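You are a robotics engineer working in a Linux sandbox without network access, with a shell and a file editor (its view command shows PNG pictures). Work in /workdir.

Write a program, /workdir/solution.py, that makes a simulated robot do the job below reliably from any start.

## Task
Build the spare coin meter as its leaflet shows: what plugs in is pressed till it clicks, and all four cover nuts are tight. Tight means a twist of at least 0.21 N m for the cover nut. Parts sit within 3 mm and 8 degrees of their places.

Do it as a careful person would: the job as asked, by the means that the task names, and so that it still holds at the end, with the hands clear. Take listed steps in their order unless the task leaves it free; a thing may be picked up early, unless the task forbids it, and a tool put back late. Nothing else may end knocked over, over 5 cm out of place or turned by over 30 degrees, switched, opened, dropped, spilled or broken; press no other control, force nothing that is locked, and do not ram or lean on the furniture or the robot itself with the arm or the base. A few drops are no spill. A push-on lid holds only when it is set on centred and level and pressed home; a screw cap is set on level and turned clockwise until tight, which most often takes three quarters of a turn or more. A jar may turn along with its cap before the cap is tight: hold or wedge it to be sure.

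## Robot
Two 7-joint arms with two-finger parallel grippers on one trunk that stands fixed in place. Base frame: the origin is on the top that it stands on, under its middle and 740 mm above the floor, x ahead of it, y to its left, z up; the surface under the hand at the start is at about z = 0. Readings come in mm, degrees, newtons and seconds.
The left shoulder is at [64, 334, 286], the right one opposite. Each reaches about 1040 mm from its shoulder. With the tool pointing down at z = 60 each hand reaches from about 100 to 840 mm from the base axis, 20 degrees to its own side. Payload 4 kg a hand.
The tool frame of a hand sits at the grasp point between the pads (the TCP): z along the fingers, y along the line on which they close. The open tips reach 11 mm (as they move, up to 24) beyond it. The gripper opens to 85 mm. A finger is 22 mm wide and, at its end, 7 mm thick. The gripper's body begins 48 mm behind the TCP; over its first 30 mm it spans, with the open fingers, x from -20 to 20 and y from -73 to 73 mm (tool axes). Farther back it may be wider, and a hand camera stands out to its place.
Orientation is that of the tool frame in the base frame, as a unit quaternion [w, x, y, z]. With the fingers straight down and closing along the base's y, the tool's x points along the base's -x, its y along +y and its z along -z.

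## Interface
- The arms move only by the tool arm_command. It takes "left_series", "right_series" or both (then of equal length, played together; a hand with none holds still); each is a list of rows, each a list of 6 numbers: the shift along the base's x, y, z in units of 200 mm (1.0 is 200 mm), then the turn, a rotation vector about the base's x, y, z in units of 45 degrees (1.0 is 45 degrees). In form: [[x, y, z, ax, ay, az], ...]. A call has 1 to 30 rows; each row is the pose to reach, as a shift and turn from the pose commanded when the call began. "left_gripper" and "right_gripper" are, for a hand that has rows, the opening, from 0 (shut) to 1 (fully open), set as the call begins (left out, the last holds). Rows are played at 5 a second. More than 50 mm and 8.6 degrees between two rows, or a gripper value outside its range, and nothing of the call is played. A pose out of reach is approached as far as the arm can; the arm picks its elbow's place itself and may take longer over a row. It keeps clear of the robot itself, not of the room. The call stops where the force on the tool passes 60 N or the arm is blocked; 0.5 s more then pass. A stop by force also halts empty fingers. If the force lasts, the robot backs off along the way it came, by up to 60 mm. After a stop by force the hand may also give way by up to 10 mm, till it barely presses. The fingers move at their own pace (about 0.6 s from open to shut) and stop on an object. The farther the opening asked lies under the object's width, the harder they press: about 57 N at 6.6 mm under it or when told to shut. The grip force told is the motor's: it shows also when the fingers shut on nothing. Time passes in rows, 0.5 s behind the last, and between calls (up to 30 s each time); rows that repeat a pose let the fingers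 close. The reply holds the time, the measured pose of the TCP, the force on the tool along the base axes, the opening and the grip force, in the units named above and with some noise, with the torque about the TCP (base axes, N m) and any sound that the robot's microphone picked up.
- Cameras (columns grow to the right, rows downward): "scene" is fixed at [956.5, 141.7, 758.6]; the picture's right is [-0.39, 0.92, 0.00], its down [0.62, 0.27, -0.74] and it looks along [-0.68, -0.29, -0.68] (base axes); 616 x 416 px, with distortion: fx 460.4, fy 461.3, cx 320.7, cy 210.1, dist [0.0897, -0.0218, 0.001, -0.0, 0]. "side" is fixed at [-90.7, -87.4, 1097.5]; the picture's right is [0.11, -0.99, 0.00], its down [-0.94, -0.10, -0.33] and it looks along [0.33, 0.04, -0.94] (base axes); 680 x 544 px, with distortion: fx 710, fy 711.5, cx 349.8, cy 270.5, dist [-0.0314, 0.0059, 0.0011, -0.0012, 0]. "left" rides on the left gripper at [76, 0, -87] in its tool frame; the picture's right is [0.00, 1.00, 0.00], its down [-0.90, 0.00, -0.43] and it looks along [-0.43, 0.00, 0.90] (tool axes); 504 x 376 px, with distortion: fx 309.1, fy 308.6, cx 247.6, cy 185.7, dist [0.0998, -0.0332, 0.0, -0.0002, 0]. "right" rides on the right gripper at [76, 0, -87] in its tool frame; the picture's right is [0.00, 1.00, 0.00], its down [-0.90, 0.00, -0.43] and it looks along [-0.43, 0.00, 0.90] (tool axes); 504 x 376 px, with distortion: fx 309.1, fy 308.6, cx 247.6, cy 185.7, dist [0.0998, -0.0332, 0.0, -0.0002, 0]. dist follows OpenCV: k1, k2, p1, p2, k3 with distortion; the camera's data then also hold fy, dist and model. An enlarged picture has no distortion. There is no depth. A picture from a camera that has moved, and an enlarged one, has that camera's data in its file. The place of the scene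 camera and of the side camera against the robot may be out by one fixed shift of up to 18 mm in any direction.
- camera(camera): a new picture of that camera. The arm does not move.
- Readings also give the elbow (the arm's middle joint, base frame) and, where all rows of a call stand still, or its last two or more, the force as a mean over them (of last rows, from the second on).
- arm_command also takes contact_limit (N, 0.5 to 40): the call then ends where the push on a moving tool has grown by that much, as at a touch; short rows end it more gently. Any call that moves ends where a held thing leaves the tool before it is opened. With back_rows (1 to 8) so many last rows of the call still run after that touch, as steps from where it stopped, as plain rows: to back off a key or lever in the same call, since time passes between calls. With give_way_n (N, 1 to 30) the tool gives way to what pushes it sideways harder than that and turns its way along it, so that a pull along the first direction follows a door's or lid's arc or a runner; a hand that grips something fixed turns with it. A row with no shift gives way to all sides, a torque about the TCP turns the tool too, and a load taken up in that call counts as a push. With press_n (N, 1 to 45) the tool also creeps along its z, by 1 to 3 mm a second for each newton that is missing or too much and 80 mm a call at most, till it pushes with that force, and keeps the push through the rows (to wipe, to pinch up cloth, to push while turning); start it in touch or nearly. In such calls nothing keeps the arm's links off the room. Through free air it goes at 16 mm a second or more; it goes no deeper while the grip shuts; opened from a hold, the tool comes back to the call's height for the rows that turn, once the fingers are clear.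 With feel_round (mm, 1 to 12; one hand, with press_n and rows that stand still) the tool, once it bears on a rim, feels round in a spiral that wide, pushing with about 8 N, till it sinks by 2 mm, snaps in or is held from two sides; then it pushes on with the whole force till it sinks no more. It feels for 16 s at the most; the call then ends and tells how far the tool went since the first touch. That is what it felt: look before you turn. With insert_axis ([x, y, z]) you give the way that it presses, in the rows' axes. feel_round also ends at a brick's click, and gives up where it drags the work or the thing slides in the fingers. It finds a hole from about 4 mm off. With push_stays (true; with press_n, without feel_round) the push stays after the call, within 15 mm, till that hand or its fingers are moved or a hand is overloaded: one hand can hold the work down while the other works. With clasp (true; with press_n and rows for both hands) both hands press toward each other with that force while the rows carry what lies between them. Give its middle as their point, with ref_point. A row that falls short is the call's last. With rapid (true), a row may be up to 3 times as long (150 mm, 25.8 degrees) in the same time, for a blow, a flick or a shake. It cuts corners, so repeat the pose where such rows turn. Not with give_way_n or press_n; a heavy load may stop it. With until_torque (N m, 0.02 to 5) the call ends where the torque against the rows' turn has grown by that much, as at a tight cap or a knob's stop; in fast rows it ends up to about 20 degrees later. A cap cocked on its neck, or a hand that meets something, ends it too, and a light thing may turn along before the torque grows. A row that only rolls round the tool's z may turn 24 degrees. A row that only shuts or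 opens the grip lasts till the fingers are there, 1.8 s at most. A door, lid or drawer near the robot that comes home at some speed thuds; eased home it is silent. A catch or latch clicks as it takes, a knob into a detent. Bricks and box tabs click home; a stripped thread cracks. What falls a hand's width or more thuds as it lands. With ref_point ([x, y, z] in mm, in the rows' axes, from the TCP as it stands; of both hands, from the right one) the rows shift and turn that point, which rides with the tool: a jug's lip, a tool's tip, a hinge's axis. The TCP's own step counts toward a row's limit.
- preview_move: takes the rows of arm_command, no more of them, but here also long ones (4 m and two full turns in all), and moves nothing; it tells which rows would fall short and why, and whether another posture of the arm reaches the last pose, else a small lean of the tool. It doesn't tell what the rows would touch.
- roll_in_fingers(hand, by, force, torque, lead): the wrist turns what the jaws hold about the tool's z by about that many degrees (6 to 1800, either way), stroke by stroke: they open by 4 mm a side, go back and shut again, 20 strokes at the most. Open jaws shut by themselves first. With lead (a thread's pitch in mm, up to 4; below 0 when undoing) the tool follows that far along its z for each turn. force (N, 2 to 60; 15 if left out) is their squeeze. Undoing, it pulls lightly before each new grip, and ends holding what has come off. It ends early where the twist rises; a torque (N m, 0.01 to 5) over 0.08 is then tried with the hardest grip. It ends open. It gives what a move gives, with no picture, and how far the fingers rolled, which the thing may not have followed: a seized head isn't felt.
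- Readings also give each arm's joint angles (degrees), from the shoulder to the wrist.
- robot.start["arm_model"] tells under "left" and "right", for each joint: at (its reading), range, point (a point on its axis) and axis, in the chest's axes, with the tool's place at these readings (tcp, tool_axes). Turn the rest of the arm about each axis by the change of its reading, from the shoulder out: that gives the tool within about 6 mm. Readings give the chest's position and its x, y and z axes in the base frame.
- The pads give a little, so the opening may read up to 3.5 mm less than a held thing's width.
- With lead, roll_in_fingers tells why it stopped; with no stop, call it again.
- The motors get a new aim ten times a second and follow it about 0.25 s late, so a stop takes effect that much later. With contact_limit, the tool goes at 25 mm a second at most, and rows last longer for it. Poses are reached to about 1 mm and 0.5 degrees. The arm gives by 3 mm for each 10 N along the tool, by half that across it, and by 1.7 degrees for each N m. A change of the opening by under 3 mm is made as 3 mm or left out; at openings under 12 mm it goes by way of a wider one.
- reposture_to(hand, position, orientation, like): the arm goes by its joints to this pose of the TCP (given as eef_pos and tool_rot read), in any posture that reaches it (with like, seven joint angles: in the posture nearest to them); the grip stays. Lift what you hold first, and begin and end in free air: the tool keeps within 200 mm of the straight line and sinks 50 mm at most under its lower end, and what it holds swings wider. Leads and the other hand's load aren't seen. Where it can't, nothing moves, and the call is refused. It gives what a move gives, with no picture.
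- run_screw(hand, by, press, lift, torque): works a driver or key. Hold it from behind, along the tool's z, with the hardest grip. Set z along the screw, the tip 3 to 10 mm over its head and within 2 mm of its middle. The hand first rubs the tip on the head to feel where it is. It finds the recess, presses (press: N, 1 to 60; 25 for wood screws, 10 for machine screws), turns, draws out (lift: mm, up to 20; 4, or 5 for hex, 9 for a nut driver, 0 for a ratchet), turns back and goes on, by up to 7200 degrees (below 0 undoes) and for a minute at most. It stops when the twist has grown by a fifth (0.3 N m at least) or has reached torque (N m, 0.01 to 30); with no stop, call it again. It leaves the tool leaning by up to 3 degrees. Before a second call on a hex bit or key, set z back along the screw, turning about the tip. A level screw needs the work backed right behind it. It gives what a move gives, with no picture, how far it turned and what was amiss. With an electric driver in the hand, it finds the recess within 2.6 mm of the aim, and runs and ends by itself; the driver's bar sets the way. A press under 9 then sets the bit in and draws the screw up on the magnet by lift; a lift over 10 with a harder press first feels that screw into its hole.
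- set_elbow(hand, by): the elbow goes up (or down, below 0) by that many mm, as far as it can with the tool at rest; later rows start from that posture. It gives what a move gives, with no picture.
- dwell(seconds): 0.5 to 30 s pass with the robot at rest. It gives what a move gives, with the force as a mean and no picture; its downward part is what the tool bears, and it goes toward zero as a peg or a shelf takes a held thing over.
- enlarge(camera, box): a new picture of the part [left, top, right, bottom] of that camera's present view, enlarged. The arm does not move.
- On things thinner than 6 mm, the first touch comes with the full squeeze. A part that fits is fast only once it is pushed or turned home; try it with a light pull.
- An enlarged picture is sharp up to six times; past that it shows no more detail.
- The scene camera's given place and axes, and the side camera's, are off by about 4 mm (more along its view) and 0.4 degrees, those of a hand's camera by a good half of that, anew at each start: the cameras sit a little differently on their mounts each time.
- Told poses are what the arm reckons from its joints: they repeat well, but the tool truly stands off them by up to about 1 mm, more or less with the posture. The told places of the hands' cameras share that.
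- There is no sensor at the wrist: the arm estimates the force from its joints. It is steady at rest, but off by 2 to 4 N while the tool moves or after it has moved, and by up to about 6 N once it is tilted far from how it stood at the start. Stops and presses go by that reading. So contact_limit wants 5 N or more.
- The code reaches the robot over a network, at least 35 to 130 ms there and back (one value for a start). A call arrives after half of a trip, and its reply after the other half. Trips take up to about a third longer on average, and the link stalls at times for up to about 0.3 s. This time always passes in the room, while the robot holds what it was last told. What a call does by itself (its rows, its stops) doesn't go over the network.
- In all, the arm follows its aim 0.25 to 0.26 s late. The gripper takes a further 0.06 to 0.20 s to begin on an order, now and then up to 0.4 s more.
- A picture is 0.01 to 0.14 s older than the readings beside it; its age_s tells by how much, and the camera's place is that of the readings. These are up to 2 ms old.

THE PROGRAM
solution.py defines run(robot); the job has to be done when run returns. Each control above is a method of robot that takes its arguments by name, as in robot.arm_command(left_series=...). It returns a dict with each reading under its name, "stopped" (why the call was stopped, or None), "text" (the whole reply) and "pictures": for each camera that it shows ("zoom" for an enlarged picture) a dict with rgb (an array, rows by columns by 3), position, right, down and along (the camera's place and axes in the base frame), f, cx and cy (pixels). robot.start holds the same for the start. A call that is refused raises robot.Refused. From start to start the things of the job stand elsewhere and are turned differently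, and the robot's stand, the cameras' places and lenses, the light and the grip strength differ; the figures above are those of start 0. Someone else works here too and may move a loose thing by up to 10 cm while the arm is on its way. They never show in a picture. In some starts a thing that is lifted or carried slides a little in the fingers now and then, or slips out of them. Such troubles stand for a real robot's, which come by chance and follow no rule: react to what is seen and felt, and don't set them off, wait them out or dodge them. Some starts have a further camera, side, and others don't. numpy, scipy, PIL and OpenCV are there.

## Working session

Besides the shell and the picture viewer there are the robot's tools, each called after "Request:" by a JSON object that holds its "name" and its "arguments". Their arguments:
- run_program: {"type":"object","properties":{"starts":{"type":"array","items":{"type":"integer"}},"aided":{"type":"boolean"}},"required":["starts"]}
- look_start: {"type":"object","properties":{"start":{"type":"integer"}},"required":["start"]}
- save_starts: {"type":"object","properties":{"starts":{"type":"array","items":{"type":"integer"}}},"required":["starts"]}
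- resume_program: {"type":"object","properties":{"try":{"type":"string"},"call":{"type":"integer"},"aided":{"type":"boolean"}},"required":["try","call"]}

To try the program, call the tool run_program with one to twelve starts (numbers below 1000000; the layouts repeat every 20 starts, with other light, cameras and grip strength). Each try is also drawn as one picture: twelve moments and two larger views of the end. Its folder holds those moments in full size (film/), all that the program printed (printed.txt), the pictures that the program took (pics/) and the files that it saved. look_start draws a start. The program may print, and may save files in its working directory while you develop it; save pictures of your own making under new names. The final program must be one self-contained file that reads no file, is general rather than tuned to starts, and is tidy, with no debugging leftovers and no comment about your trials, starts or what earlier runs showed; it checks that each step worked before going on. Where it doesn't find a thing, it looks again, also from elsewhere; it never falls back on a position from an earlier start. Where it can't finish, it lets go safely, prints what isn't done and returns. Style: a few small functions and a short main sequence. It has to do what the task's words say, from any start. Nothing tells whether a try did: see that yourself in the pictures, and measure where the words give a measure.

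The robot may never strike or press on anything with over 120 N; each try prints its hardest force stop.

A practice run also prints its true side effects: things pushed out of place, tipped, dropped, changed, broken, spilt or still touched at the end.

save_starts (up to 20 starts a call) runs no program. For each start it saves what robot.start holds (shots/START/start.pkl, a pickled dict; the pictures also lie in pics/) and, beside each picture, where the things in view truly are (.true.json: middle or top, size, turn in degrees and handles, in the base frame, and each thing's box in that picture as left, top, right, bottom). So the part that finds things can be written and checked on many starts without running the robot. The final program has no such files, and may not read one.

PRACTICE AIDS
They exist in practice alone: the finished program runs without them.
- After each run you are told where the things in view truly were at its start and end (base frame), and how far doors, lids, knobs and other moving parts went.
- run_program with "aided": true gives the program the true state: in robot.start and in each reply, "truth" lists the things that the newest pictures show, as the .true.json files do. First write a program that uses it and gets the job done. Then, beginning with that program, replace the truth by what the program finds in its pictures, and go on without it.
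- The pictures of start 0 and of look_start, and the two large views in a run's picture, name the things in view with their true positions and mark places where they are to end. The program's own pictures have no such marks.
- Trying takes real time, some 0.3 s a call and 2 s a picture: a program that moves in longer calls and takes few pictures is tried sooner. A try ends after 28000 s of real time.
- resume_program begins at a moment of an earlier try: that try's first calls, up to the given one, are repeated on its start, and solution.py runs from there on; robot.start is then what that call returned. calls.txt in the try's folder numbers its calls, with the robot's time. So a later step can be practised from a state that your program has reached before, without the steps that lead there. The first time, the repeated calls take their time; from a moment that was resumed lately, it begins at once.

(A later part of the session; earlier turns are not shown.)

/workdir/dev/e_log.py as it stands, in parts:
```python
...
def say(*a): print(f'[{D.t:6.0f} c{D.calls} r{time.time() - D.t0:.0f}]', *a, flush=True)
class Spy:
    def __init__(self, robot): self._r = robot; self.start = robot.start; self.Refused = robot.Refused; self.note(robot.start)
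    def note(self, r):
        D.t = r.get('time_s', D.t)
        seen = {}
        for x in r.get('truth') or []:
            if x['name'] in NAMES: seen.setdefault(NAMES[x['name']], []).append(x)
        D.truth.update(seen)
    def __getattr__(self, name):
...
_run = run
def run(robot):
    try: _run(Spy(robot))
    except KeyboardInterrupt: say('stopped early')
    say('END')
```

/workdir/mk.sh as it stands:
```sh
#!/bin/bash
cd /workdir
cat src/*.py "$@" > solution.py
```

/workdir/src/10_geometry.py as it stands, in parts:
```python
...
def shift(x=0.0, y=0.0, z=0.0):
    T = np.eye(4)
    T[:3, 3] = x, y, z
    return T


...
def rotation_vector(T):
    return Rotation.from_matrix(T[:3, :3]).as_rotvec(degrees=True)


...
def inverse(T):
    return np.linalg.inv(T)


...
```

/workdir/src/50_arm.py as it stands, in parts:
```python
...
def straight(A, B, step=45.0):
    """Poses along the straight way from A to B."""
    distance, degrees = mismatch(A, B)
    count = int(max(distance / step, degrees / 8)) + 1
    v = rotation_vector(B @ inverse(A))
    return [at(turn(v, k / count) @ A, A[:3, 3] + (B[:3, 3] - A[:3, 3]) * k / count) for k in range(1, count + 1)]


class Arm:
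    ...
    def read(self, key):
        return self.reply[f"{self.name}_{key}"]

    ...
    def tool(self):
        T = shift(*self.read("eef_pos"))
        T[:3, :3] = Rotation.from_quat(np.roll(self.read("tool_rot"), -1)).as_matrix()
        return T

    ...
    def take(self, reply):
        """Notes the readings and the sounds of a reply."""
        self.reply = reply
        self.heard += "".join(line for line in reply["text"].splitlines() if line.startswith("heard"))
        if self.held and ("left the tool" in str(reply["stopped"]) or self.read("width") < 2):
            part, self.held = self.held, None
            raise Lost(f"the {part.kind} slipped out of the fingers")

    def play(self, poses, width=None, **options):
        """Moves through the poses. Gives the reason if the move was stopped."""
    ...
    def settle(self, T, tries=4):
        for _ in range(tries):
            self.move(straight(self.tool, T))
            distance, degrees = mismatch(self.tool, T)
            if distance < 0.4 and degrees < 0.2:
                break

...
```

Request:
{"name": "run_program", "arguments": {"starts": [1,3], "aided": true}}

```text
start 1: the program ran to its end; ended at 463 s after 350 calls; force stops 0; side effects: none; picture: runs/019_start1/film.png
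truly, at the start (base frame, mm): spare meter case middle [315.0, 107.0, 34.0], turned -92.0 degrees; circuit board middle [399.0, -126.0, 43.0], turned -90.0 degrees; coin chute middle [417.0, -260.0, 28.0], turned -94.0 degrees; token box middle [300.0, -106.0, 29.0], turned -90.0 degrees; meter cover middle [353.0, 360.0, 32.0], turned -90.0 degrees; relay middle [235.0, -73.0, 24.0], turned -90.0 degrees; timer module middle [235.0, -143.0, 24.0], turned -90.0 degrees; display module middle [161.0, -277.0, 20.0], turned -136.0 degrees; meter fuse middle [345.0, -262.0, 18.0], turned -46.0 degrees; coin sensor middle [300.0, -212.0, 23.0], turned -90.0 degrees; cover nut middle [208.0, 384.0, 16.0], turned -103.0 degrees; cover nut middle [39.0, 411.0, 7.0], turned 64.0 degrees; cover nut middle [212.0, 320.0, 16.0], turned 177.0 degrees; cover nut middle [193.0, 270.0, 16.0], turned -90.0 degrees; start button cap middle [115.0, -110.0, 8.0], turned 69.0 degrees; coin mouthpiece middle [173.0, -167.0, 18.0], turned 83.0 degrees
truly, at the end (base frame, mm): spare meter case middle [315.0, 107.0, 34.0], turned -92.0 degrees; circuit board middle [367.0, 107.0, 40.0], turned -92.0 degrees; coin chute middle [417.0, -260.0, 28.0], turned -94.0 degrees; token box middle [300.0, -106.0, 29.0], turned -90.0 degrees; meter cover middle [353.0, 360.0, 32.0], turned -90.0 degrees; relay middle [352.0, 155.0, 33.0], turned -91.0 degrees; timer module middle [349.0, 59.0, 34.0], turned -91.0 degrees; display module middle [161.0, -277.0, 20.0], turned -136.0 degrees; meter fuse middle [346.0, -261.0, 18.0], turned 43.0 degrees; coin sensor middle [300.0, -212.0, 23.0], turned -90.0 degrees; cover nut middle [208.0, 384.0, 16.0], turned -103.0 degrees; cover nut middle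 [39.0, 411.0, 7.0], turned 64.0 degrees; cover nut middle [212.0, 320.0, 16.0], turned 177.0 degrees; cover nut middle [193.0, 270.0, 16.0], turned -90.0 degrees; start button cap middle [115.0, -110.0, 8.0], turned 69.0 degrees; coin mouthpiece middle [173.0, -167.0, 18.0], turned 83.0 degrees
[   396 c297 r443] LET GO opening 45 lean 0 ('board', array([367. , 107. ,  40.1]))
[   396 c297 r443] ===== timer 1
[   396 c297 r446] PICK timer right [ 235.5 -142.    45.3] lean 2 cost 3.7 width 22 opening 37 strain 0.8
[   404 c302 r454] confirm timer [-0.2 -0.3  0. ] [0.  0.  0.1] #27 share 0.83 n 122 v1
[   408 c304 r457]     arm_ r  [ 234.5 -142.9   44.9] F [1.4, 0.2, 2.9] w 22.1 47.9 []
[   409 c306 r460] hold [ 0.3 -0.   0. ] [-0.   0.1 -0. ] err [ 0.3  0.2 -0.8] tilt 2/0 yaw -89.8/-90.0 #28 share 0.55 n 100 v1
[   412 c310 r465] sight [-0.5 -0.4 -0.2] [0. 0. 0.] #29 share 0.69 n 424 v1
[   418 c315 r473] sight [ 0.   0.  -0.2] [ 0. -0. -0.] #30 share 0.67 n 674 v2
[   418 c316 r474] hold [ 0.1 -0.   0.1] [-0.  -0.6 -0. ] err [-0.6 -0.1 -0. ] tilt 0/2 yaw -91.3/-91.0 #31 share 0.47 n 99 v1
[   422 c320 r479]     settled [-0.3  0.1 -0.2] [-0.1  0.2  0.2] [20.5, 55.8, -58.1, 96.0, 53.6, 60.2, -7.8]
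[   424 c321 r484]     arm_ r {'press_n': 45} [349.3  58.5  58.6] F [-7.5, -11.4, 45.4] w 22.1 47.9 []
[   428 c322 r490]     arm_ r  [349.8  58.7  48.8] F [-1.9, -3.8, 24.1] w 22.1 48.0 ['heard: snap']
[   428 c322 r490] PRESS timer proud -5.8 [ 0.8  0.6 -5.8] [-0.4 -0.1  0.3] heard: snap
[   431 c324 r494] LET GO opening 37 lean 0 ('timer', array([349.8,  59.7,  27.1]))
[   431 c324 r494] ===== relay 2
[   431 c324 r496] PICK relay right [235.3 -72.4  44.7] lean 1 cost 3.4 width 30 opening 45 strain 0.3
[   438 c329 r502] confirm relay [ 0. -0.  0.] [ 0.  -0.  -0.1] #32 share 0.78 n 126 v1
[   442 c331 r506]     arm_ r  [235.4 -72.6  44.6] F [1.1, 1.4, 2.0] w 30.0 47.6 []
[   444 c333 r509] hold [ 0.5 -0.   0.1] [-0.   0.3 -0. ] err [-0.8  0.7 -0.9] tilt 1/0 yaw -89.3/-89.0 #33 share 0.53 n 108 v1
[   447 c337 r513] sight [ 0.1 -0.   0.1] [ 0. -0.  0.] #34 share 0.67 n 577 v1
[   452 c342 r523] sight [0.  0.  0.4] [0. 0. 0.] #35 share 0.61 n 966 v2
[   452 c343 r524] hold [-0.6  0.   0. ] [ 0.  -0.5 -0. ] err [ 0.2 -0.1 -0.3] tilt 1/0 yaw -91.4/-91.0 #36 share 0.54 n 108 v1
[   456 c347 r530]     settled [-0.   0.2  0.4] [-0.1  0.2 -0. ] [32.9, 61.4, -55.3, 77.2, 51.2, 67.5, -4.5]
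[   459 c348 r538]     arm_ r {'press_n': 45} [352.  154.8  53.3] F [-4.7, -13.1, 44.7] w 30.0 47.4 ['heard: snap']
[   459 c348 r538] PRESS relay proud -1.2 [ 0.4 -0.2 -1.2] [-0.3 -0.1  0.2] heard: snap
[   463 c350 r543] LET GO opening 45 lean 0 ('relay', array([352. , 154.9,  31.9]))
[   463 c350 r543] ===== display 3
[   463 c350 r543] stopped early
[   463 c350 r543] END

start 3: the program ran to its end; ended at 501 s after 404 calls; force stops 0; side effects: none; picture: runs/019_start3/film.png
truly, at the start (base frame, mm): spare meter case middle [382.0, 146.0, 34.0], turned -93.0 degrees; circuit board middle [461.0, -78.0, 43.0], turned -90.0 degrees; coin chute middle [553.0, -205.0, 12.0], turned -53.0 degrees; token box middle [362.0, -58.0, 29.0], turned -90.0 degrees; meter cover middle [403.0, 410.0, 32.0], turned -90.0 degrees; relay middle [297.0, -25.0, 24.0], turned -90.0 degrees; timer module middle [297.0, -95.0, 24.0], turned -90.0 degrees; display module middle [299.0, -155.0, 20.0], turned -86.0 degrees; meter fuse middle [365.0, -220.0, 23.0], turned -90.0 degrees; coin sensor middle [468.0, -192.0, 17.0], turned 24.0 degrees; cover nut middle [110.0, 402.0, 7.0], turned 14.0 degrees; cover nut middle [285.0, 558.0, 7.0], turned 123.0 degrees; cover nut middle [232.0, 390.0, 16.0], turned -172.0 degrees; cover nut middle [201.0, 331.0, 11.0], turned 39.0 degrees; start button cap middle [182.0, -136.0, 8.0], turned 47.0 degrees; coin mouthpiece middle [214.0, -228.0, 18.0], turned 99.0 degrees
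truly, at the end (base frame, mm): spare meter case middle [383.0, 146.0, 34.0], turned -93.0 degrees; circuit board middle [435.0, 144.0, 40.0], turned -93.0 degrees; coin chute middle [553.0, -205.0, 12.0], turned -53.0 degrees; token box middle [362.0, -58.0, 29.0], turned -90.0 degrees; meter cover middle [403.0, 410.0, 32.0], turned -90.0 degrees; relay middle [421.0, 192.0, 33.0], turned -93.0 degrees; timer module middle [417.0, 96.0, 34.0], turned -93.0 degrees; display module middle [299.0, -155.0, 20.0], turned -86.0 degrees; meter fuse middle [365.0, -220.0, 23.0], turned -90.0 degrees; coin sensor middle [468.0, -192.0, 17.0], turned 24.0 degrees; cover nut middle [110.0, 402.0, 7.0], turned 14.0 degrees; cover nut middle [285.0, 558.0, 7.0], turned 123.0 degrees; cover nut middle [232.0, 390.0, 16.0], turned -172.0 degrees; cover nut middle [201.0, 331.0, 11.0], turned 39.0 degrees; start button cap middle [182.0, -136.0, 8.0], turned 47.0 degrees; coin mouthpiece middle [214.0, -228.0, 18.0], turned 99.0 degrees
[ 0.4 -0.5  0. ] 
[   433 c351 r460] LET GO opening 45 lean 0 ('board', array([434.3, 143.6,  39.1]))
[   433 c351 r460] ===== timer 1
[   433 c351 r463] PICK timer right [296.6 -95.2  44.9] lean 0 cost 3.3 width 22 opening 37 strain 0.3
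[   441 c356 r470] confirm timer [0.1 0.3 0. ] [-0.  0.  0.] #31 share 0.83 n 122 v1
[   446 c358 r474]     arm_ r  [296.3 -94.1  45.5] F [2.4, 0.0, -0.3] w 22.1 52.2 []
[   447 c360 r477] hold [0.3 0.  0. ] [ 0. -0.  0.] err [-0.1 -0.5 -1.4] tilt 1/0 yaw -89.7/-90.0 #32 share 0.55 n 102 v1
[   450 c364 r481] sight [ 0.3  1.  -0.1] [ 0. -0.  0.] #33 share 0.68 n 383 v1
[   456 c369 r489] sight [0.  0.  0.1] [-0. -0.  0.] #34 share 0.68 n 654 v2
[   456 c370 r490] hold [ 0.1  0.  -0.1] [0.  0.1 0. ] err [-1.3  0.6 -1.3] tilt 0/1 yaw -92.8/-93.0 #35 share 0.60 n 102 v1
[   460 c374 r495]     settled [-0.3 -0.3  0.7] [ 0.1  0.2 -0. ] [22.0, 62.5, -59.7, 79.7, 54.9, 68.9, -0.1]
[   463 c375 r500]     arm_ r {'press_n': 45} [415.6  97.5  58.8] F [-5.5, -13.4, 44.6] w 22.1 52.2 []
[   466 c376 r506]     arm_ r  [415.9  98.6  48.2] F [-2.9, -4.7, 27.0] w 22.1 51.6 ['heard: snap']
[   466 c376 r506] PRESS timer proud -6.6 [ 0.3  1.8 -6.6] [ 0.1 -0.3 -0. ] heard: snap
[   469 c378 r510] LET GO opening 37 lean 0 ('timer', array([416.1,  98.2,  25.6]))
[   469 c378 r510] ===== relay 2
[   469 c378 r513] PICK relay right [296.6 -24.8  44.3] lean 2 cost 3.7 width 30 opening 45 strain 0.4
[   476 c383 r519] confirm relay [-0.1  0.6  0. ] [ 0.  0. -0.] #36 share 0.78 n 126 v1
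[   480 c385 r523]     arm_ r  [296.7 -24.7  44.5] F [0.1, 0.4, -0.5] w 30.0 52.0 []
[   482 c387 r526] hold [ 0.4  0.  -0. ] [0.  1.1 0. ] err [-0.4  0.1 -0.8] tilt 1/0 yaw 90.2/-90.0 #37 share 0.60 n 114 v1
[   485 c391 r530] sight [ 0.4 -0.  -0. ] [-0. -0.  0.] #38 share 0.68 n 591 v1
[   490 c396 r539] sight [-0.1  0.   0.1] [ 0. -0.  0.] #39 share 0.61 n 979 v2
[   490 c397 r540] hold [ 0.2  0.  -0. ] [0.  0.7 0. ] err [-0.5  0.4 -1.5] tilt 1/1 yaw 87.2/-93.0 #40 share 0.66 n 114 v1
[   494 c401 r545]     settled [ 0.1 -0.1 -0.5] [ 0.1 -0.2  0. ] [36.8, 68.8, -55.5, 55.8, 52.6, 78.1, 5.9]
[   497 c402 r553]     arm_ r {'press_n': 45} [420.3 193.   52.8] F [-9.3, -15.2, 44.6] w 30.0 52.1 ['heard: snap']
[   497 c402 r553] PRESS relay proud -1.1 [-0.3  0.6 -1.1] [ 0.1 -0.2  0. ] heard: snap
[   501 c404 r558] LET GO opening 45 lean 2 ('relay', array([420.4, 192.9,  31.3]))
[   501 c404 r558] ===== display 3
[   501 c404 r558] stopped early
[   501 c404 r558] END
```

```bash
cd /workdir && cut -c1-230 runs/019_start1/printed.txt | head -48; sed -n 318,326p runs/019_start1/calls.txt | cut -c1-400
```

```text
[    16 c9 r14] calibrate right [-2.4 -0.5 -2.9] #1 share 0.84 n 312 v2
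[    46 c45 r44] calibrate left [-0.4  1.6  2.1] #2 share 0.86 n 312 v2
[    67 c73 r66] large case [315.6 107.6  33.2] err [ 0.6  0.6 -0.8] tilt 0/0 yaw -91.9/-92.0 #3 share 0.40 n 4749 v4
[    67 c73 r68] large cover [353.6 361.1  29.4] err [ 0.6  1.1 -2.6] tilt 0/0 yaw -89.9/-90.0 #4 share 0.65 n 1431 v4
[    67 c73 r70] large board [ 399.  -125.3   43.2] err [-0.   0.7  0.2] tilt 0/0 yaw -89.8/-90.0 #5 share 0.52 n 4625 v4
[    67 c73 r72] large token box [ 300.1 -105.8   28.5] err [ 0.1  0.2 -0.5] tilt 0/0 yaw 90.2/-90.0 #6 share 0.60 n 2258 v4
[    96 c88 r103] identify timer [ 235.5 -142.8   23.3] tilt 2 err [ 0.5  0.2 -0.7] tilt 2/0 yaw -90.2/-90.0 #7 share 0.64 n 462 v3
[   122 c102 r126] identify cap [ 114.7 -109.9    7.2] tilt 2 err [-0.3  0.1 -0.8] tilt 2/0 yaw -1.1/69.0 #8 share 0.66 n 176 v3
[   143 c117 r153] identify nut [ 38.6 411.1   5.9] tilt 0 err [-0.4  0.1 -1.1] tilt 0/0 yaw -107.7/64.0 #9 share 0.56 n 526 v3
[   169 c129 r183] identify nut [207.  384.2  14.5] tilt 1 err [-1.   0.2 -1.5] tilt 1/0 yaw -0.0/-103.0 #10 share 0.60 n 522 v3
[   189 c142 r208] identify nut [193.5 270.4  15. ] tilt 0 err [ 0.5  0.4 -1. ] tilt 0/0 yaw -0.1/-90.0 #11 share 0.63 n 527 v3
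[   211 c154 r236] identify nut [211.8 320.2  14.5] tilt 1 err [-0.2  0.2 -1.5] tilt 1/0 yaw 143.7/177.0 #12 share 0.67 n 526 v3
[   234 c169 r262] identify relay [235.3 -72.6  23.3] tilt 1 err [ 0.3  0.4 -0.7] tilt 1/0 yaw 90.7/-90.0 #13 share 0.72 n 419 v3
[   252 c181 r279] identify sensor [ 300.4 -211.9   23.2] tilt 1 err [0.4 0.1 0.2] tilt 1/0 yaw -89.7/-90.0 #14 share 0.66 n 369 v3
[   270 c196 r298] identify NOTHING ['display'] [468.  225.    4.5] #15 share 0.26 n 610 v3
[   292 c211 r321] identify display [ 160.7 -277.    19.8] tilt 90 err [-0.3 -0.  -0.2] tilt 90/90 yaw 44.1/-136.0 #16 share 0.58 n 680 v3
[   304 c223 r340] identify mouthpiece [ 173.2 -166.7   17.5] tilt 0 err [ 0.2  0.3 -0.5] tilt 0/0 yaw 83.6/83.0 #17 share 0.68 n 654 v3
[   322 c235 r359] identify chute [ 417.  -259.7   27.2] tilt 0 err [-0.   0.3 -0.8] tilt 0/0 yaw 86.4/-94.0 #18 share 0.58 n 881 v3
[   336 c247 r375] identify fuse [ 343.4 -261.5   17.6] tilt 90 err [-1.6  0.5 -0.4] tilt 90/90 yaw 55.6/-46.0 #19 share 0.53 n 236 v3
[   336 c247 r375] ===== board 0
[   349 c259 r388] examine board right [ 0.1 -0.4  0.5] [-0.2 -0.  -0. ] err [0.1 0.4 0.7] tilt 0/0 yaw -89.8/-90.0 #20 share 0.61 n 3768 v3
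[   361 c271 r400] examine case right [-1.1 -0.1 -0. ] [-0.2 -0.   0.5] err [-0.5  0.5 -0.8] tilt 0/0 yaw -91.4/-92.0 #21 share 0.60 n 4498 v3
[   361 c271 r400] PICK board right [ 385.1 -125.7   50.2] lean 0 cost 3.5 width 30 opening 45 strain 0.4
[   369 c276 r407] confirm board [ 0.6  0.4 -0.2] [ 0.  -0.2 -0. ] #22 share 0.65 n 1217 v1
[   373 c278 r412]     arm_ r  [ 385.2 -125.8   49.7] F [0.3, 2.3, 3.5] w 30.0 47.7 []
[   375 c280 r415] hold [ 0.2 -0.2  0.3] [-0.   0.1  0.2] err [0.3 0.7 0.3] tilt 0/0 yaw -89.9/-90.0 #23 share 0.66 n 1074 v1
[   378 c284 r420] sight [2.  0.9 0.1] [ 0. -0. -0.] #24 share 0.62 n 40 v1
[   384 c289 r427] sight [-1.8 -0.1  0.1] [-0.  0.  0.] #25 share 0.62 n 217 v2
[   384 c290 r428] hold [-0.1 -0.   0.1] [ 0.  -0.1 -0. ] err [0.2 0.3 1. ] tilt 0/0 yaw -91.4/-92.0 #26 share 0.67 n 1071 v1
[   388 c294 r433]     settled [-0.8 -0.2  0. ] [0.  0.1 0. ] [35.2, 51.4, -37.4, 87.3, 36.0, 53.9, -85.2]
[   391 c295 r438]     arm_ r {'press_n': 20} [352.6 107.2  46.7] F [-1.2, -2.7, 18.1] w 30.0 47.6 []
[   391 c295 r438] PRESS board proud -0.1 [ 0.4 -0.1 -0.1] [-0.2 -0.2 -0.2] 
[   396 c297 r443] LET GO opening 45 lean 0 ('board', array([367. , 107. ,  40.1]))
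[   396 c297 r443] ===== timer 1
[   396 c297 r446] PICK timer right [ 235.5 -142.    45.3] lean 2 cost 3.7 width 22 opening 37 strain 0.8
[   404 c302 r454] confirm timer [-0.2 -0.3  0. ] [0.  0.  0.1] #27 share 0.83 n 122 v1
[   408 c304 r457]     arm_ r  [ 234.5 -142.9   44.9] F [1.4, 0.2, 2.9] w 22.1 47.9 []
[   409 c306 r460] hold [ 0.3 -0.   0. ] [-0.   0.1 -0. ] err [ 0.3  0.2 -0.8] tilt 2/0 yaw -89.8/-90.0 #28 share 0.55 n 100 v1
[   412 c310 r465] sight [-0.5 -0.4 -0.2] [0. 0. 0.] #29 share 0.69 n 424 v1
[   418 c315 r473] sight [ 0.   0.  -0.2] [ 0. -0. -0.] #30 share 0.67 n 674 v2
[   418 c316 r474] hold [ 0.1 -0.   0.1] [-0.  -0.6 -0. ] err [-0.6 -0.1 -0. ] tilt 0/2 yaw -91.3/-91.0 #31 share 0.47 n 99 v1
[   422 c320 r479]     settled [-0.3  0.1 -0.2] [-0.1  0.2  0.2] [20.5, 55.8, -58.1, 96.0, 53.6, 60.2, -7.8]
[   424 c321 r484]     arm_ r {'press_n': 45} [349.3  58.5  58.6] F [-7.5, -11.4, 45.4] w 22.1 47.9 []
[   428 c322 r490]     arm_ r  [349.8  58.7  48.8] F [-1.9, -3.8, 24.1] w 22.1 48.0 ['heard: snap']
[   428 c322 r490] PRESS timer proud -5.8 [ 0.8  0.6 -5.8] [-0.4 -0.1  0.3] heard: snap
[   431 c324 r494] LET GO opening 37 lean 0 ('timer', array([349.8,  59.7,  27.1]))
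[   431 c324 r494] ===== relay 2
[   431 c324 r496] PICK relay right [235.3 -72.4  44.7] lean 1 cost 3.4 width 30 opening 45 strain 0.3
318 420.0 s arm_command
319 420.8 s arm_command
320 421.5 s arm_command
321 424.5 s arm_command
322 427.5 s arm_command
323 429.5 s arm_command
324 431.1 s arm_command
325 433.4 s preview_move
326 435.4 s arm_command
```

View /workdir/runs/019_start1/film.png

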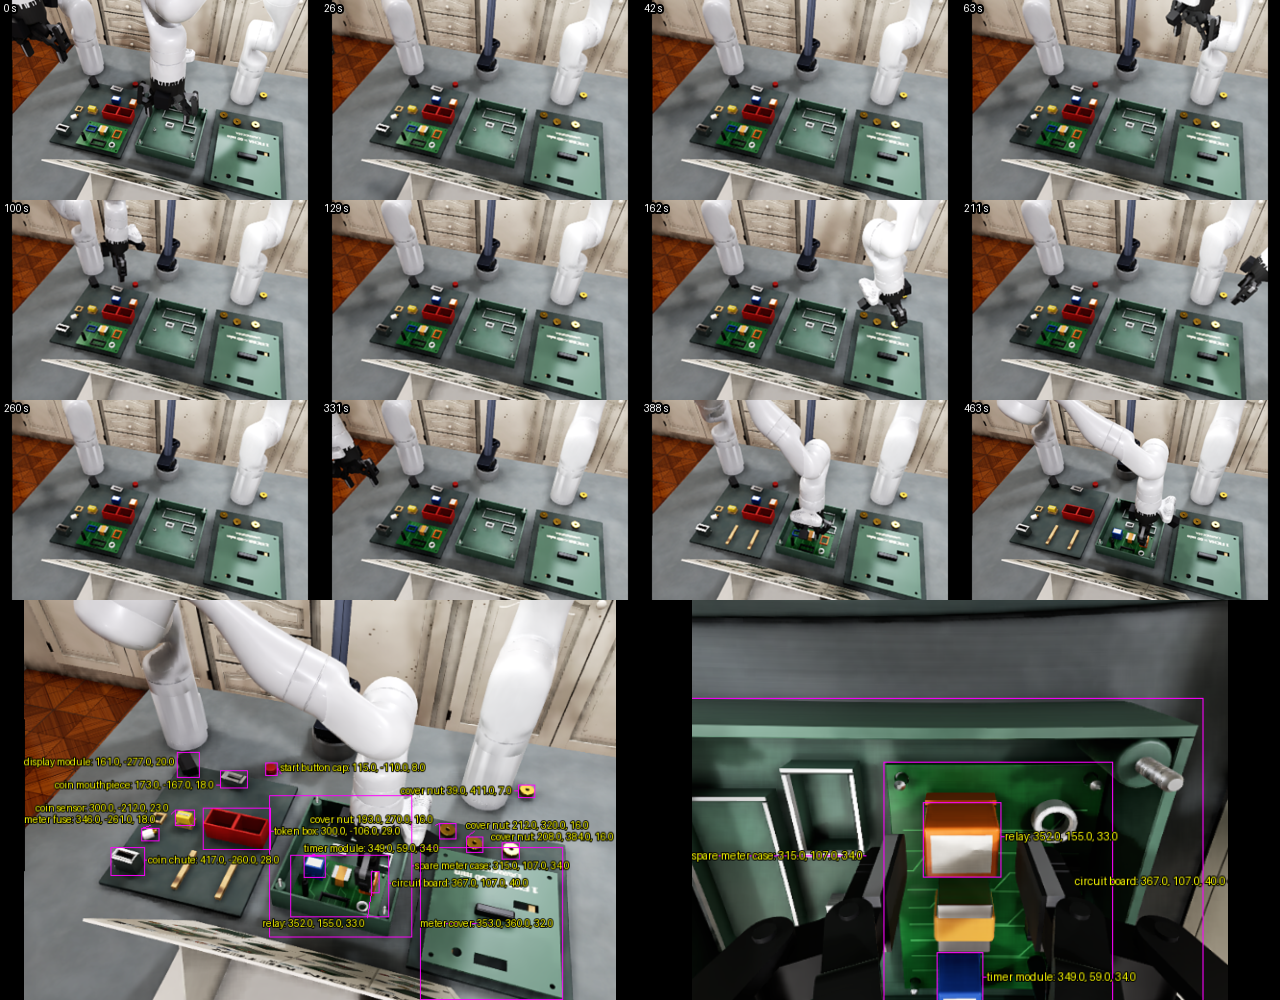

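```bash
cd /workdir && cat > dev/e_x1.py <<'E'
def run(robot):
    robot = Spy(robot); arm = Arm(robot, 'right', None) if 'right' in robot.start['pictures'] else None
    def show(w): say(w, arm.tool[:3, 3], arm.read('contact_force'), arm.read('moment'), arm.read('width'), arm.heard)
    show('start')
    arm.play([arm.tool]); show('still')
    arm.take(robot.dwell(seconds=1)); show('dwell')
    for k in range(9):
        arm.play([shift(z=-2.5) @ arm.tool]); show('down')
        if arm.heard: break
    for k in range(7):
        arm.play([shift(z=2.5) @ arm.tool]); show('up')
E
./mk.sh dev/e_log.py dev/e_x1.py
```

```text
(no output)
```

Request:
{"name": "resume_program", "arguments": {"try": "019_start1", "call": 321, "aided": true}}

```text
start 1: the program crashed; ended at 425 s after 0 calls; force stops 0; side effects: meter timer is still touched; picture: runs/020_start1/film.png
truly, at the start (base frame, mm): spare meter case middle [315.0, 107.0, 34.0], turned -92.0 degrees; circuit board middle [399.0, -126.0, 43.0], turned -90.0 degrees; coin chute middle [417.0, -260.0, 28.0], turned -94.0 degrees; token box middle [300.0, -106.0, 29.0], turned -90.0 degrees; meter cover middle [353.0, 360.0, 32.0], turned -90.0 degrees; relay middle [235.0, -73.0, 24.0], turned -90.0 degrees; timer module middle [235.0, -143.0, 24.0], turned -90.0 degrees; display module middle [161.0, -277.0, 20.0], turned -136.0 degrees; meter fuse middle [345.0, -262.0, 18.0], turned -46.0 degrees; coin sensor middle [300.0, -212.0, 23.0], turned -90.0 degrees; cover nut middle [208.0, 384.0, 16.0], turned -103.0 degrees; cover nut middle [39.0, 411.0, 7.0], turned 64.0 degrees; cover nut middle [212.0, 320.0, 16.0], turned 177.0 degrees; cover nut middle [193.0, 270.0,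 16.0], turned -90.0 degrees; start button cap middle [115.0, -110.0, 8.0], turned 69.0 degrees; coin mouthpiece middle [173.0, -167.0, 18.0], turned 83.0 degrees
truly, at the end (base frame, mm): spare meter case middle [315.0, 107.0, 34.0], turned -92.0 degrees; circuit board middle [367.0, 106.0, 40.0], turned -92.0 degrees; coin chute middle [417.0, -260.0, 28.0], turned -94.0 degrees; token box middle [300.0, -106.0, 29.0], turned -90.0 degrees; meter cover middle [353.0, 360.0, 32.0], turned -90.0 degrees; relay middle [235.0, -73.0, 24.0], turned -90.0 degrees; timer module middle [350.0, 59.0, 37.0], turned -91.0 degrees; display module middle [161.0, -277.0, 20.0], turned -136.0 degrees; meter fuse middle [346.0, -261.0, 18.0], turned 43.0 degrees; coin sensor middle [300.0, -212.0, 23.0], turned -90.0 degrees; cover nut middle [208.0, 384.0, 16.0], turned -103.0 degrees; cover nut middle [39.0, 411.0, 7.0], turned 64.0 degrees; cover nut middle [212.0, 320.0, 16.0], turned 177.0 degrees; cover nut middle [193.0, 270.0, 16.0], turned -90.0 degrees; start button cap middle [115.0, -110.0, 8.0], turned 69.0 degrees; coin mouthpiece middle [173.0, -167.0, 18.0], turned 83.0 degrees
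Traceback (most recent call last):
  File "solution.py", line 1506, in run
    show('start')
    ~~~~^^^^^^^^^
  File "solution.py", line 1505, in show
    def show(w): say(w, arm.tool[:3, 3], arm.read('contact_force'), arm.read('moment'), arm.read('width'), arm.heard)
                        ^^^^^^^^
AttributeError: 'NoneType' object has no attribute 'tool'
```

```bash
cd /workdir && python3 - <<'E'
p='dev/e_log.py'; s=open(p).read()
s=s.replace("self.Refused = robot.Refused; self.note(robot.start)\n","""self.Refused = robot.Refused; self.note(robot.start)
    def complete(self):
        r = self._r
        if 'right_eef_pos' not in self.start: self.start = r.dwell(seconds=0.5)
        self.start = dict(self.start, pictures={h: (self.start.get('pictures') or {}).get(h) or r.camera(camera=h)['pictures'][h] for h in ('left', 'right')})
        return self
""")
s=s.replace("_run(Spy(robot))","_run(Spy(robot).complete())")
open(p,'w').write(s)
E
sed -i "s/robot = Spy(robot); arm = .*/robot = Spy(robot).complete(); arm = Arm(robot, 'right', None)/" dev/e_x1.py; ./mk.sh dev/e_log.py dev/e_x1.py
```

```text
(no output)
```

Request:
{"name": "resume_program", "arguments": {"try": "019_start1", "call": 321, "aided": true}}

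```text
start 1: the program ran to its end; ended at 435 s after 14 calls; force stops 0; side effects: meter timer is still touched; picture: runs/021_start1/film.png
truly, at the start (base frame, mm): spare meter case middle [315.0, 107.0, 34.0], turned -92.0 degrees; circuit board middle [399.0, -126.0, 43.0], turned -90.0 degrees; coin chute middle [417.0, -260.0, 28.0], turned -94.0 degrees; token box middle [300.0, -106.0, 29.0], turned -90.0 degrees; meter cover middle [353.0, 360.0, 32.0], turned -90.0 degrees; relay middle [235.0, -73.0, 24.0], turned -90.0 degrees; timer module middle [235.0, -143.0, 24.0], turned -90.0 degrees; display module middle [161.0, -277.0, 20.0], turned -136.0 degrees; meter fuse middle [345.0, -262.0, 18.0], turned -46.0 degrees; coin sensor middle [300.0, -212.0, 23.0], turned -90.0 degrees; cover nut middle [208.0, 384.0, 16.0], turned -103.0 degrees; cover nut middle [39.0, 411.0, 7.0], turned 64.0 degrees; cover nut middle [212.0, 320.0, 16.0], turned 177.0 degrees; cover nut middle [193.0, 270.0, 16.0], turned -90.0 degrees; start button cap middle [115.0, -110.0, 8.0], turned 69.0 degrees; coin mouthpiece middle [173.0, -167.0, 18.0], turned 83.0 degrees
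truly, at the end (base frame, mm): spare meter case middle [315.0, 107.0, 34.0], turned -92.0 degrees; circuit board middle [367.0, 107.0, 40.0], turned -92.0 degrees; coin chute middle [417.0, -260.0, 28.0], turned -94.0 degrees; token box middle [300.0, -106.0, 29.0], turned -90.0 degrees; meter cover middle [353.0, 360.0, 32.0], turned -90.0 degrees; relay middle [235.0, -73.0, 24.0], turned -90.0 degrees; timer module middle [350.0, 59.0, 33.0], turned -91.0 degrees; display module middle [161.0, -277.0, 20.0], turned -136.0 degrees; meter fuse middle [346.0, -261.0, 18.0], turned 43.0 degrees; coin sensor middle [300.0, -212.0, 23.0], turned -90.0 degrees; cover nut middle [208.0, 384.0, 16.0], turned -103.0 degrees; cover nut middle [39.0, 411.0, 7.0], turned 64.0 degrees; cover nut middle [212.0, 320.0, 16.0], turned 177.0 degrees; cover nut middle [193.0, 270.0, 16.0], turned -90.0 degrees; start button cap middle [115.0, -110.0, 8.0], turned 69.0 degrees; coin mouthpiece middle [173.0, -167.0, 18.0], turned 83.0 degrees
[   424 c0 r6] start [349.7  58.3  58.4] [-7.5, -11.4, 45.4] [0.02, -0.06, -0.17] 22.1 
[   425 c1 r7] still [349.7  58.3  58.3] [-7.5, -11.4, 45.5] [0.01, -0.02, -0.13] 22.1 
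[   427 c2 r11] dwell [349.7  58.2  58.1] [-7.3, -11.1, 44.4] [0.0, -0.13, -0.23] 22.1 
[   428 c3 r12] down [349.7  58.1  57.9] [-8.0, -11.9, 47.1] [0.0, -0.09, -0.18] 22.1 
[   428 c4 r14] down [349.6  57.4  55.9] [-7.5, -14.3, 49.3] [-0.08, 0.07, -0.15] 22.1 
[   429 c5 r15]     arm_ r  [349.7  59.   51.1] F [-4.3, -7.9, 41.7] w 22.1 47.1 ['heard: snap']
[   429 c5 r15] down [349.7  59.   51.1] [-4.3, -7.9, 41.7] [-0.46, 0.03, -0.09] 22.1 heard: snap
[   430 c6 r17] up [349.7  59.   51.1] [-4.0, -7.5, 37.3] [-0.26, 0.04, -0.08] 22.1 heard: snap
[   431 c7 r18] up [349.7  58.9  51. ] [-3.2, -7.5, 35.0] [0.03, 0.22, -0.09] 22.1 heard: snap
[   432 c8 r21] up [349.7  58.9  51. ] [-2.9, -3.4, 25.9] [-0.25, -0.08, 0.05] 22.1 heard: snap
[   432 c9 r23] up [349.7  58.9  51. ] [-0.9, -2.1, 24.1] [-0.21, 0.15, -0.06] 22.1 heard: snap
[   433 c10 r25] up [349.7  58.9  51. ] [-0.5, 1.2, 16.1] [-0.52, 0.04, -0.03] 22.1 heard: snap
[   434 c11 r27] up [349.7  58.9  51. ] [0.6, 0.7, 10.6] [-0.09, 0.12, -0.17] 22.1 heard: snap
[   435 c12 r29] up [349.7  58.9  51. ] [0.0, 2.2, 7.8] [-0.42, -0.19, -0.08] 22.1 heard: snap
```

```bash
cd /workdir && cat > dev/e_x1.py <<'E'
def run(robot):
    robot = Spy(robot).complete(); arm = Arm(robot, 'right', None)
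    def show(w): say(w, arm.tool[:3, 3], arm.read('contact_force'), arm.read('moment'), arm.read('width'), arm.heard)
    show('start'); T = arm.tool
    arm.play([arm.tool] * 3, 37); show('open')
    arm.play(straight(arm.tool, shift(z=32) @ T, 8)); show('up')
    arm.play([arm.tool], 0); show('shut')
    arm.settle(shift(z=25) @ T); show('settled')
    for f in (30, 38, 45):
        arm.play([arm.tool] * 12, press_n=f, insert_axis=[0, 0, -1]); show(f'press{f}')
        if arm.heard: break
    for k in range(6):
        if arm.heard: break
        arm.play([shift(z=-2) @ arm.tool]); show('down')
    for k in range(4):
        push = arm.read("contact_force")[2]
        arm.play([shift(z=0.35 * (push - 4)) @ arm.tool]); show('ease')
E
./mk.sh dev/e_log.py dev/e_x1.py
```

```text
(no output)
```

Request:
{"name": "resume_program", "arguments": {"try": "019_start1", "call": 321, "aided": true}}

```text
start 1: the program ran to its end; ended at 448 s after 21 calls; force stops 0; side effects: meter timer is still touched; picture: runs/022_start1/film.png
truly, at the start (base frame, mm): spare meter case middle [315.0, 107.0, 34.0], turned -92.0 degrees; circuit board middle [399.0, -126.0, 43.0], turned -90.0 degrees; coin chute middle [417.0, -260.0, 28.0], turned -94.0 degrees; token box middle [300.0, -106.0, 29.0], turned -90.0 degrees; meter cover middle [353.0, 360.0, 32.0], turned -90.0 degrees; relay middle [235.0, -73.0, 24.0], turned -90.0 degrees; timer module middle [235.0, -143.0, 24.0], turned -90.0 degrees; display module middle [161.0, -277.0, 20.0], turned -136.0 degrees; meter fuse middle [345.0, -262.0, 18.0], turned -46.0 degrees; coin sensor middle [300.0, -212.0, 23.0], turned -90.0 degrees; cover nut middle [208.0, 384.0, 16.0], turned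 -103.0 degrees; cover nut middle [39.0, 411.0, 7.0], turned 64.0 degrees; cover nut middle [212.0, 320.0, 16.0], turned 177.0 degrees; cover nut middle [193.0, 270.0, 16.0], turned -90.0 degrees; start button cap middle [115.0, -110.0, 8.0], turned 69.0 degrees; coin mouthpiece middle [173.0, -167.0, 18.0], turned 83.0 degrees
truly, at the end (base frame, mm): spare meter case middle [315.0, 108.0, 34.0], turned -92.0 degrees; circuit board middle [367.0, 107.0, 40.0], turned -92.0 degrees; coin chute middle [417.0, -260.0, 28.0], turned -94.0 degrees; token box middle [300.0, -106.0, 29.0], turned -90.0 degrees; meter cover middle [353.0, 360.0, 32.0], turned -90.0 degrees; relay middle [235.0, -73.0, 24.0], turned -90.0 degrees; timer module middle [350.0, 58.0, 36.0], turned -91.0 degrees; display module middle [161.0, -277.0, 20.0], turned -136.0 degrees; meter fuse middle [346.0, -261.0, 18.0], turned 43.0 degrees; coin sensor middle [300.0, -212.0, 23.0], turned -90.0 degrees; cover nut middle [208.0, 384.0, 16.0], turned -103.0 degrees; cover nut middle [39.0, 411.0, 7.0], turned 64.0 degrees; cover nut middle [212.0, 320.0, 16.0], turned 177.0 degrees; cover nut middle [193.0, 270.0, 16.0], turned -90.0 degrees; start button cap middle [115.0, -110.0, 8.0], turned 69.0 degrees; coin mouthpiece middle [173.0, -167.0, 18.0], turned 83.0 degrees
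[   424 c0 r9] start [349.7  58.3  58.4] [-7.5, -11.4, 45.4] [0.02, -0.06, -0.17] 22.1 
[   427 c1 r12] open [349.6  58.2  58.2] [0.1, 2.5, 2.5] [-0.36, -0.06, -0.07] 36.8 
[   428 c2 r13] up [349.7  57.3  70.3] [-0.5, 0.3, 0.2] [-0.08, -0.12, -0.03] 36.8 
[   429 c3 r15]     arm_ r  [349.7  57.3  70.6] F [-0.5, 0.1, 0.3] w 22.1 47.8 []
[   429 c3 r15] shut [349.7  57.3  70.6] [-0.5, 0.1, 0.3] [-0.05, -0.1, -0.03] 22.1 
[   432 c6 r20]     settled [ 0.  -0.2  0.3] [0. 0. 0.] [20.3, 53.4, -58.1, 96.0, 51.6, 60.4, -6.5]
[   432 c6 r20] settled [349.7  58.1  83.7] [-0.1, 0.9, 1.0] [-0.11, -0.06, 0.03] 22.1 
[   435 c7 r27]     arm_ r {'press_n': 30} [349.3  57.2  70.7] F [-2.5, -11.4, 29.3] w 22.1 47.7 []
[   435 c7 r27] press30 [349.3  57.2  70.7] [-2.5, -11.4, 29.3] [-0.4, 0.49, 0.04] 22.1 
[   438 c8 r34]     arm_ r {'press_n': 38} [349.3  57.1  70.7] F [-3.7, -13.4, 37.6] w 22.1 48.2 []
[   438 c8 r34] press38 [349.3  57.1  70.7] [-3.7, -13.4, 37.6] [-0.45, 0.54, 0.04] 22.1 
[   441 c9 r41]     arm_ r {'press_n': 45} [349.4  56.8  68.6] F [-5.1, -15.5, 44.3] w 22.1 48.0 []
[   441 c9 r41] press45 [349.4  56.8  68.6] [-5.1, -15.5, 44.3] [-0.48, 0.55, -0.01] 22.1 
[   441 c10 r43] down [349.3  56.3  67.3] [-6.5, -16.0, 45.2] [-0.45, 0.42, 0.01] 22.1 
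[   442 c11 r45] down [349.4  55.9  66.5] [-8.0, -17.6, 48.2] [-0.37, 0.3, 0.02] 22.1 
[   443 c12 r47] down [349.4  55.7  65.2] [-6.9, -20.4, 49.8] [-0.32, 0.41, 0.04] 22.1 
[   444 c13 r49] down [349.4  55.7  64.9] [-7.5, -19.8, 52.9] [-0.52, 0.38, 0.02] 22.1 
[   444 c14 r51] down [349.5  56.5  63.4] [-6.8, -18.1, 53.3] [-0.7, 0.46, -0.02] 22.1 
[   445 c15 r53] down [349.5  56.9  61.7] [-7.5, -18.3, 53.2] [-0.42, 0.37, -0.02] 22.1 
[   446 c16 r55] ease [349.5  56.9  61.6] [-1.7, -8.9, 18.0] [-0.27, 0.11, -0.06] 22.1 
[   447 c17 r57] ease [349.5  56.9  61.6] [-0.4, -6.8, 9.8] [-0.15, 0.06, -0.04] 22.1 
[   448 c18 r59] ease [349.5  56.9  61.6] [0.2, -5.4, 5.8] [-0.19, 0.06, -0.03] 22.1 
[   448 c19 r60] ease [349.6  56.9  61.6] [0.8, -4.8, 3.5] [-0.15, 0.07, -0.02] 22.1
```

```bash
cd /workdir && cat > dev/e_x1.py <<'E'
def run(robot):
    robot = Spy(robot).complete(); arm = Arm(robot, 'right', None)
    def show(w): say(w, arm.tool[:3, 3], rotation_vector(arm.tool @ inverse(T)), arm.read('contact_force'), arm.read('moment'), arm.read('width'), arm.heard)
    T = arm.tool; show('start')
    for k in range(3):
        if arm.heard: break
        arm.play([arm.tool] * 8, press_n=45, give_way_n=3, insert_axis=[0, 0, -1]); show('giveway')
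    for k in range(3):
        push = arm.read("contact_force")[2]
        arm.play([shift(z=0.35 * (push - 4)) @ arm.tool]); show('ease')
    arm.play([arm.tool] * 3, 37); show('open')
    arm.play([shift(z=10) @ arm.tool]); show('up10')
E
./mk.sh dev/e_log.py dev/e_x1.py; sed -i 's/^    for k in range(3):\n        if/X/' dev/e_x1.py
```

```text
(no output)
```

Request:
{"name": "resume_program", "arguments": {"try": "019_start1", "call": 321}}

```text
start 1: the program ran to its end; ended at 432 s after 8 calls; force stops 0; side effects: none; picture: runs/023_start1/film.png
truly, at the start (base frame, mm): spare meter case middle [315.0, 107.0, 34.0], turned -92.0 degrees; circuit board middle [399.0, -126.0, 43.0], turned -90.0 degrees; coin chute middle [417.0, -260.0, 28.0], turned -94.0 degrees; token box middle [300.0, -106.0, 29.0], turned -90.0 degrees; meter cover middle [353.0, 360.0, 32.0], turned -90.0 degrees; relay middle [235.0, -73.0, 24.0], turned -90.0 degrees; timer module middle [235.0, -143.0, 24.0], turned -90.0 degrees; display module middle [161.0, -277.0, 20.0], turned -136.0 degrees; meter fuse middle [345.0, -262.0, 18.0], turned -46.0 degrees; coin sensor middle [300.0, -212.0, 23.0], turned -90.0 degrees; cover nut middle [208.0, 384.0, 16.0], turned -103.0 degrees; cover nut middle [39.0, 411.0, 7.0], turned 64.0 degrees; cover nut middle [212.0, 320.0, 16.0], turned 177.0 degrees; cover nut middle [193.0, 270.0, 16.0], turned -90.0 degrees; start button cap middle [115.0, -110.0, 8.0], turned 69.0 degrees; coin mouthpiece middle [173.0, -167.0, 18.0], turned 83.0 degrees
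truly, at the end (base frame, mm): spare meter case middle [315.0, 107.0, 34.0], turned -92.0 degrees; circuit board middle [366.0, 105.0, 40.0], turned -92.0 degrees; coin chute middle [417.0, -260.0, 28.0], turned -94.0 degrees; token box middle [300.0, -106.0, 29.0], turned -90.0 degrees; meter cover middle [353.0, 360.0, 32.0], turned -90.0 degrees; relay middle [235.0, -73.0, 24.0], turned -90.0 degrees; timer module middle [349.0, 58.0, 33.0], turned -91.0 degrees; display module middle [161.0, -277.0, 20.0], turned -136.0 degrees; meter fuse middle [346.0, -261.0, 18.0], turned 43.0 degrees; coin sensor middle [300.0, -212.0, 23.0], turned -90.0 degrees; cover nut middle [208.0, 384.0, 16.0], turned -103.0 degrees; cover nut middle [39.0, 411.0, 7.0], turned 64.0 degrees; cover nut middle [212.0, 320.0, 16.0], turned 177.0 degrees; cover nut middle [193.0, 270.0, 16.0], turned -90.0 degrees; start button cap middle [115.0, -110.0, 8.0], turned 69.0 degrees; coin mouthpiece middle [173.0, -167.0, 18.0], turned 83.0 degrees
[   424 c0 r6] start [349.7  58.3  58.4] [0. 0. 0.] [-7.5, -11.4, 45.4] [0.02, -0.06, -0.17] 22.1 
[   427 c1 r10]     arm_ r {'press_n': 45} [349.7  58.1  53.3] F [-0.2, -0.6, 44.4] w 22.1 47.9 ['heard: snap']
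[   427 c1 r10] giveway [349.7  58.1  53.3] [-0.6  0.  -0. ] [-0.2, -0.6, 44.4] [-0.38, -0.06, -0.05] 22.1 heard: snap
[   428 c2 r11] ease [348.8  57.   53.1] [-0.6  0.   0.2] [2.0, 6.0, 14.6] [-0.19, -0.26, 0.02] 22.1 heard: snap
[   428 c3 r13] ease [348.8  56.9  53.2] [-0.5  0.  -0. ] [3.3, 6.9, 6.7] [0.03, -0.3, -0.05] 22.1 heard: snap
[   429 c4 r14] ease [348.7  56.9  53.2] [-0.5  0.  -0. ] [3.3, 6.9, 6.7] [-0.1, -0.4, 0.02] 22.1 heard: snap
[   431 c5 r16] open [348.8  56.9  53.1] [-0.5  0.  -0. ] [-0.7, 0.7, 0.8] [-0.12, -0.16, -0.03] 36.8 heard: snap
[   432 c6 r17] up10 [346.1  51.9  59.7] [-1.1  0.8  0. ] [0.7, 1.6, 1.9] [-0.23, 0.03, 0.0] 36.8 heard: snap
```

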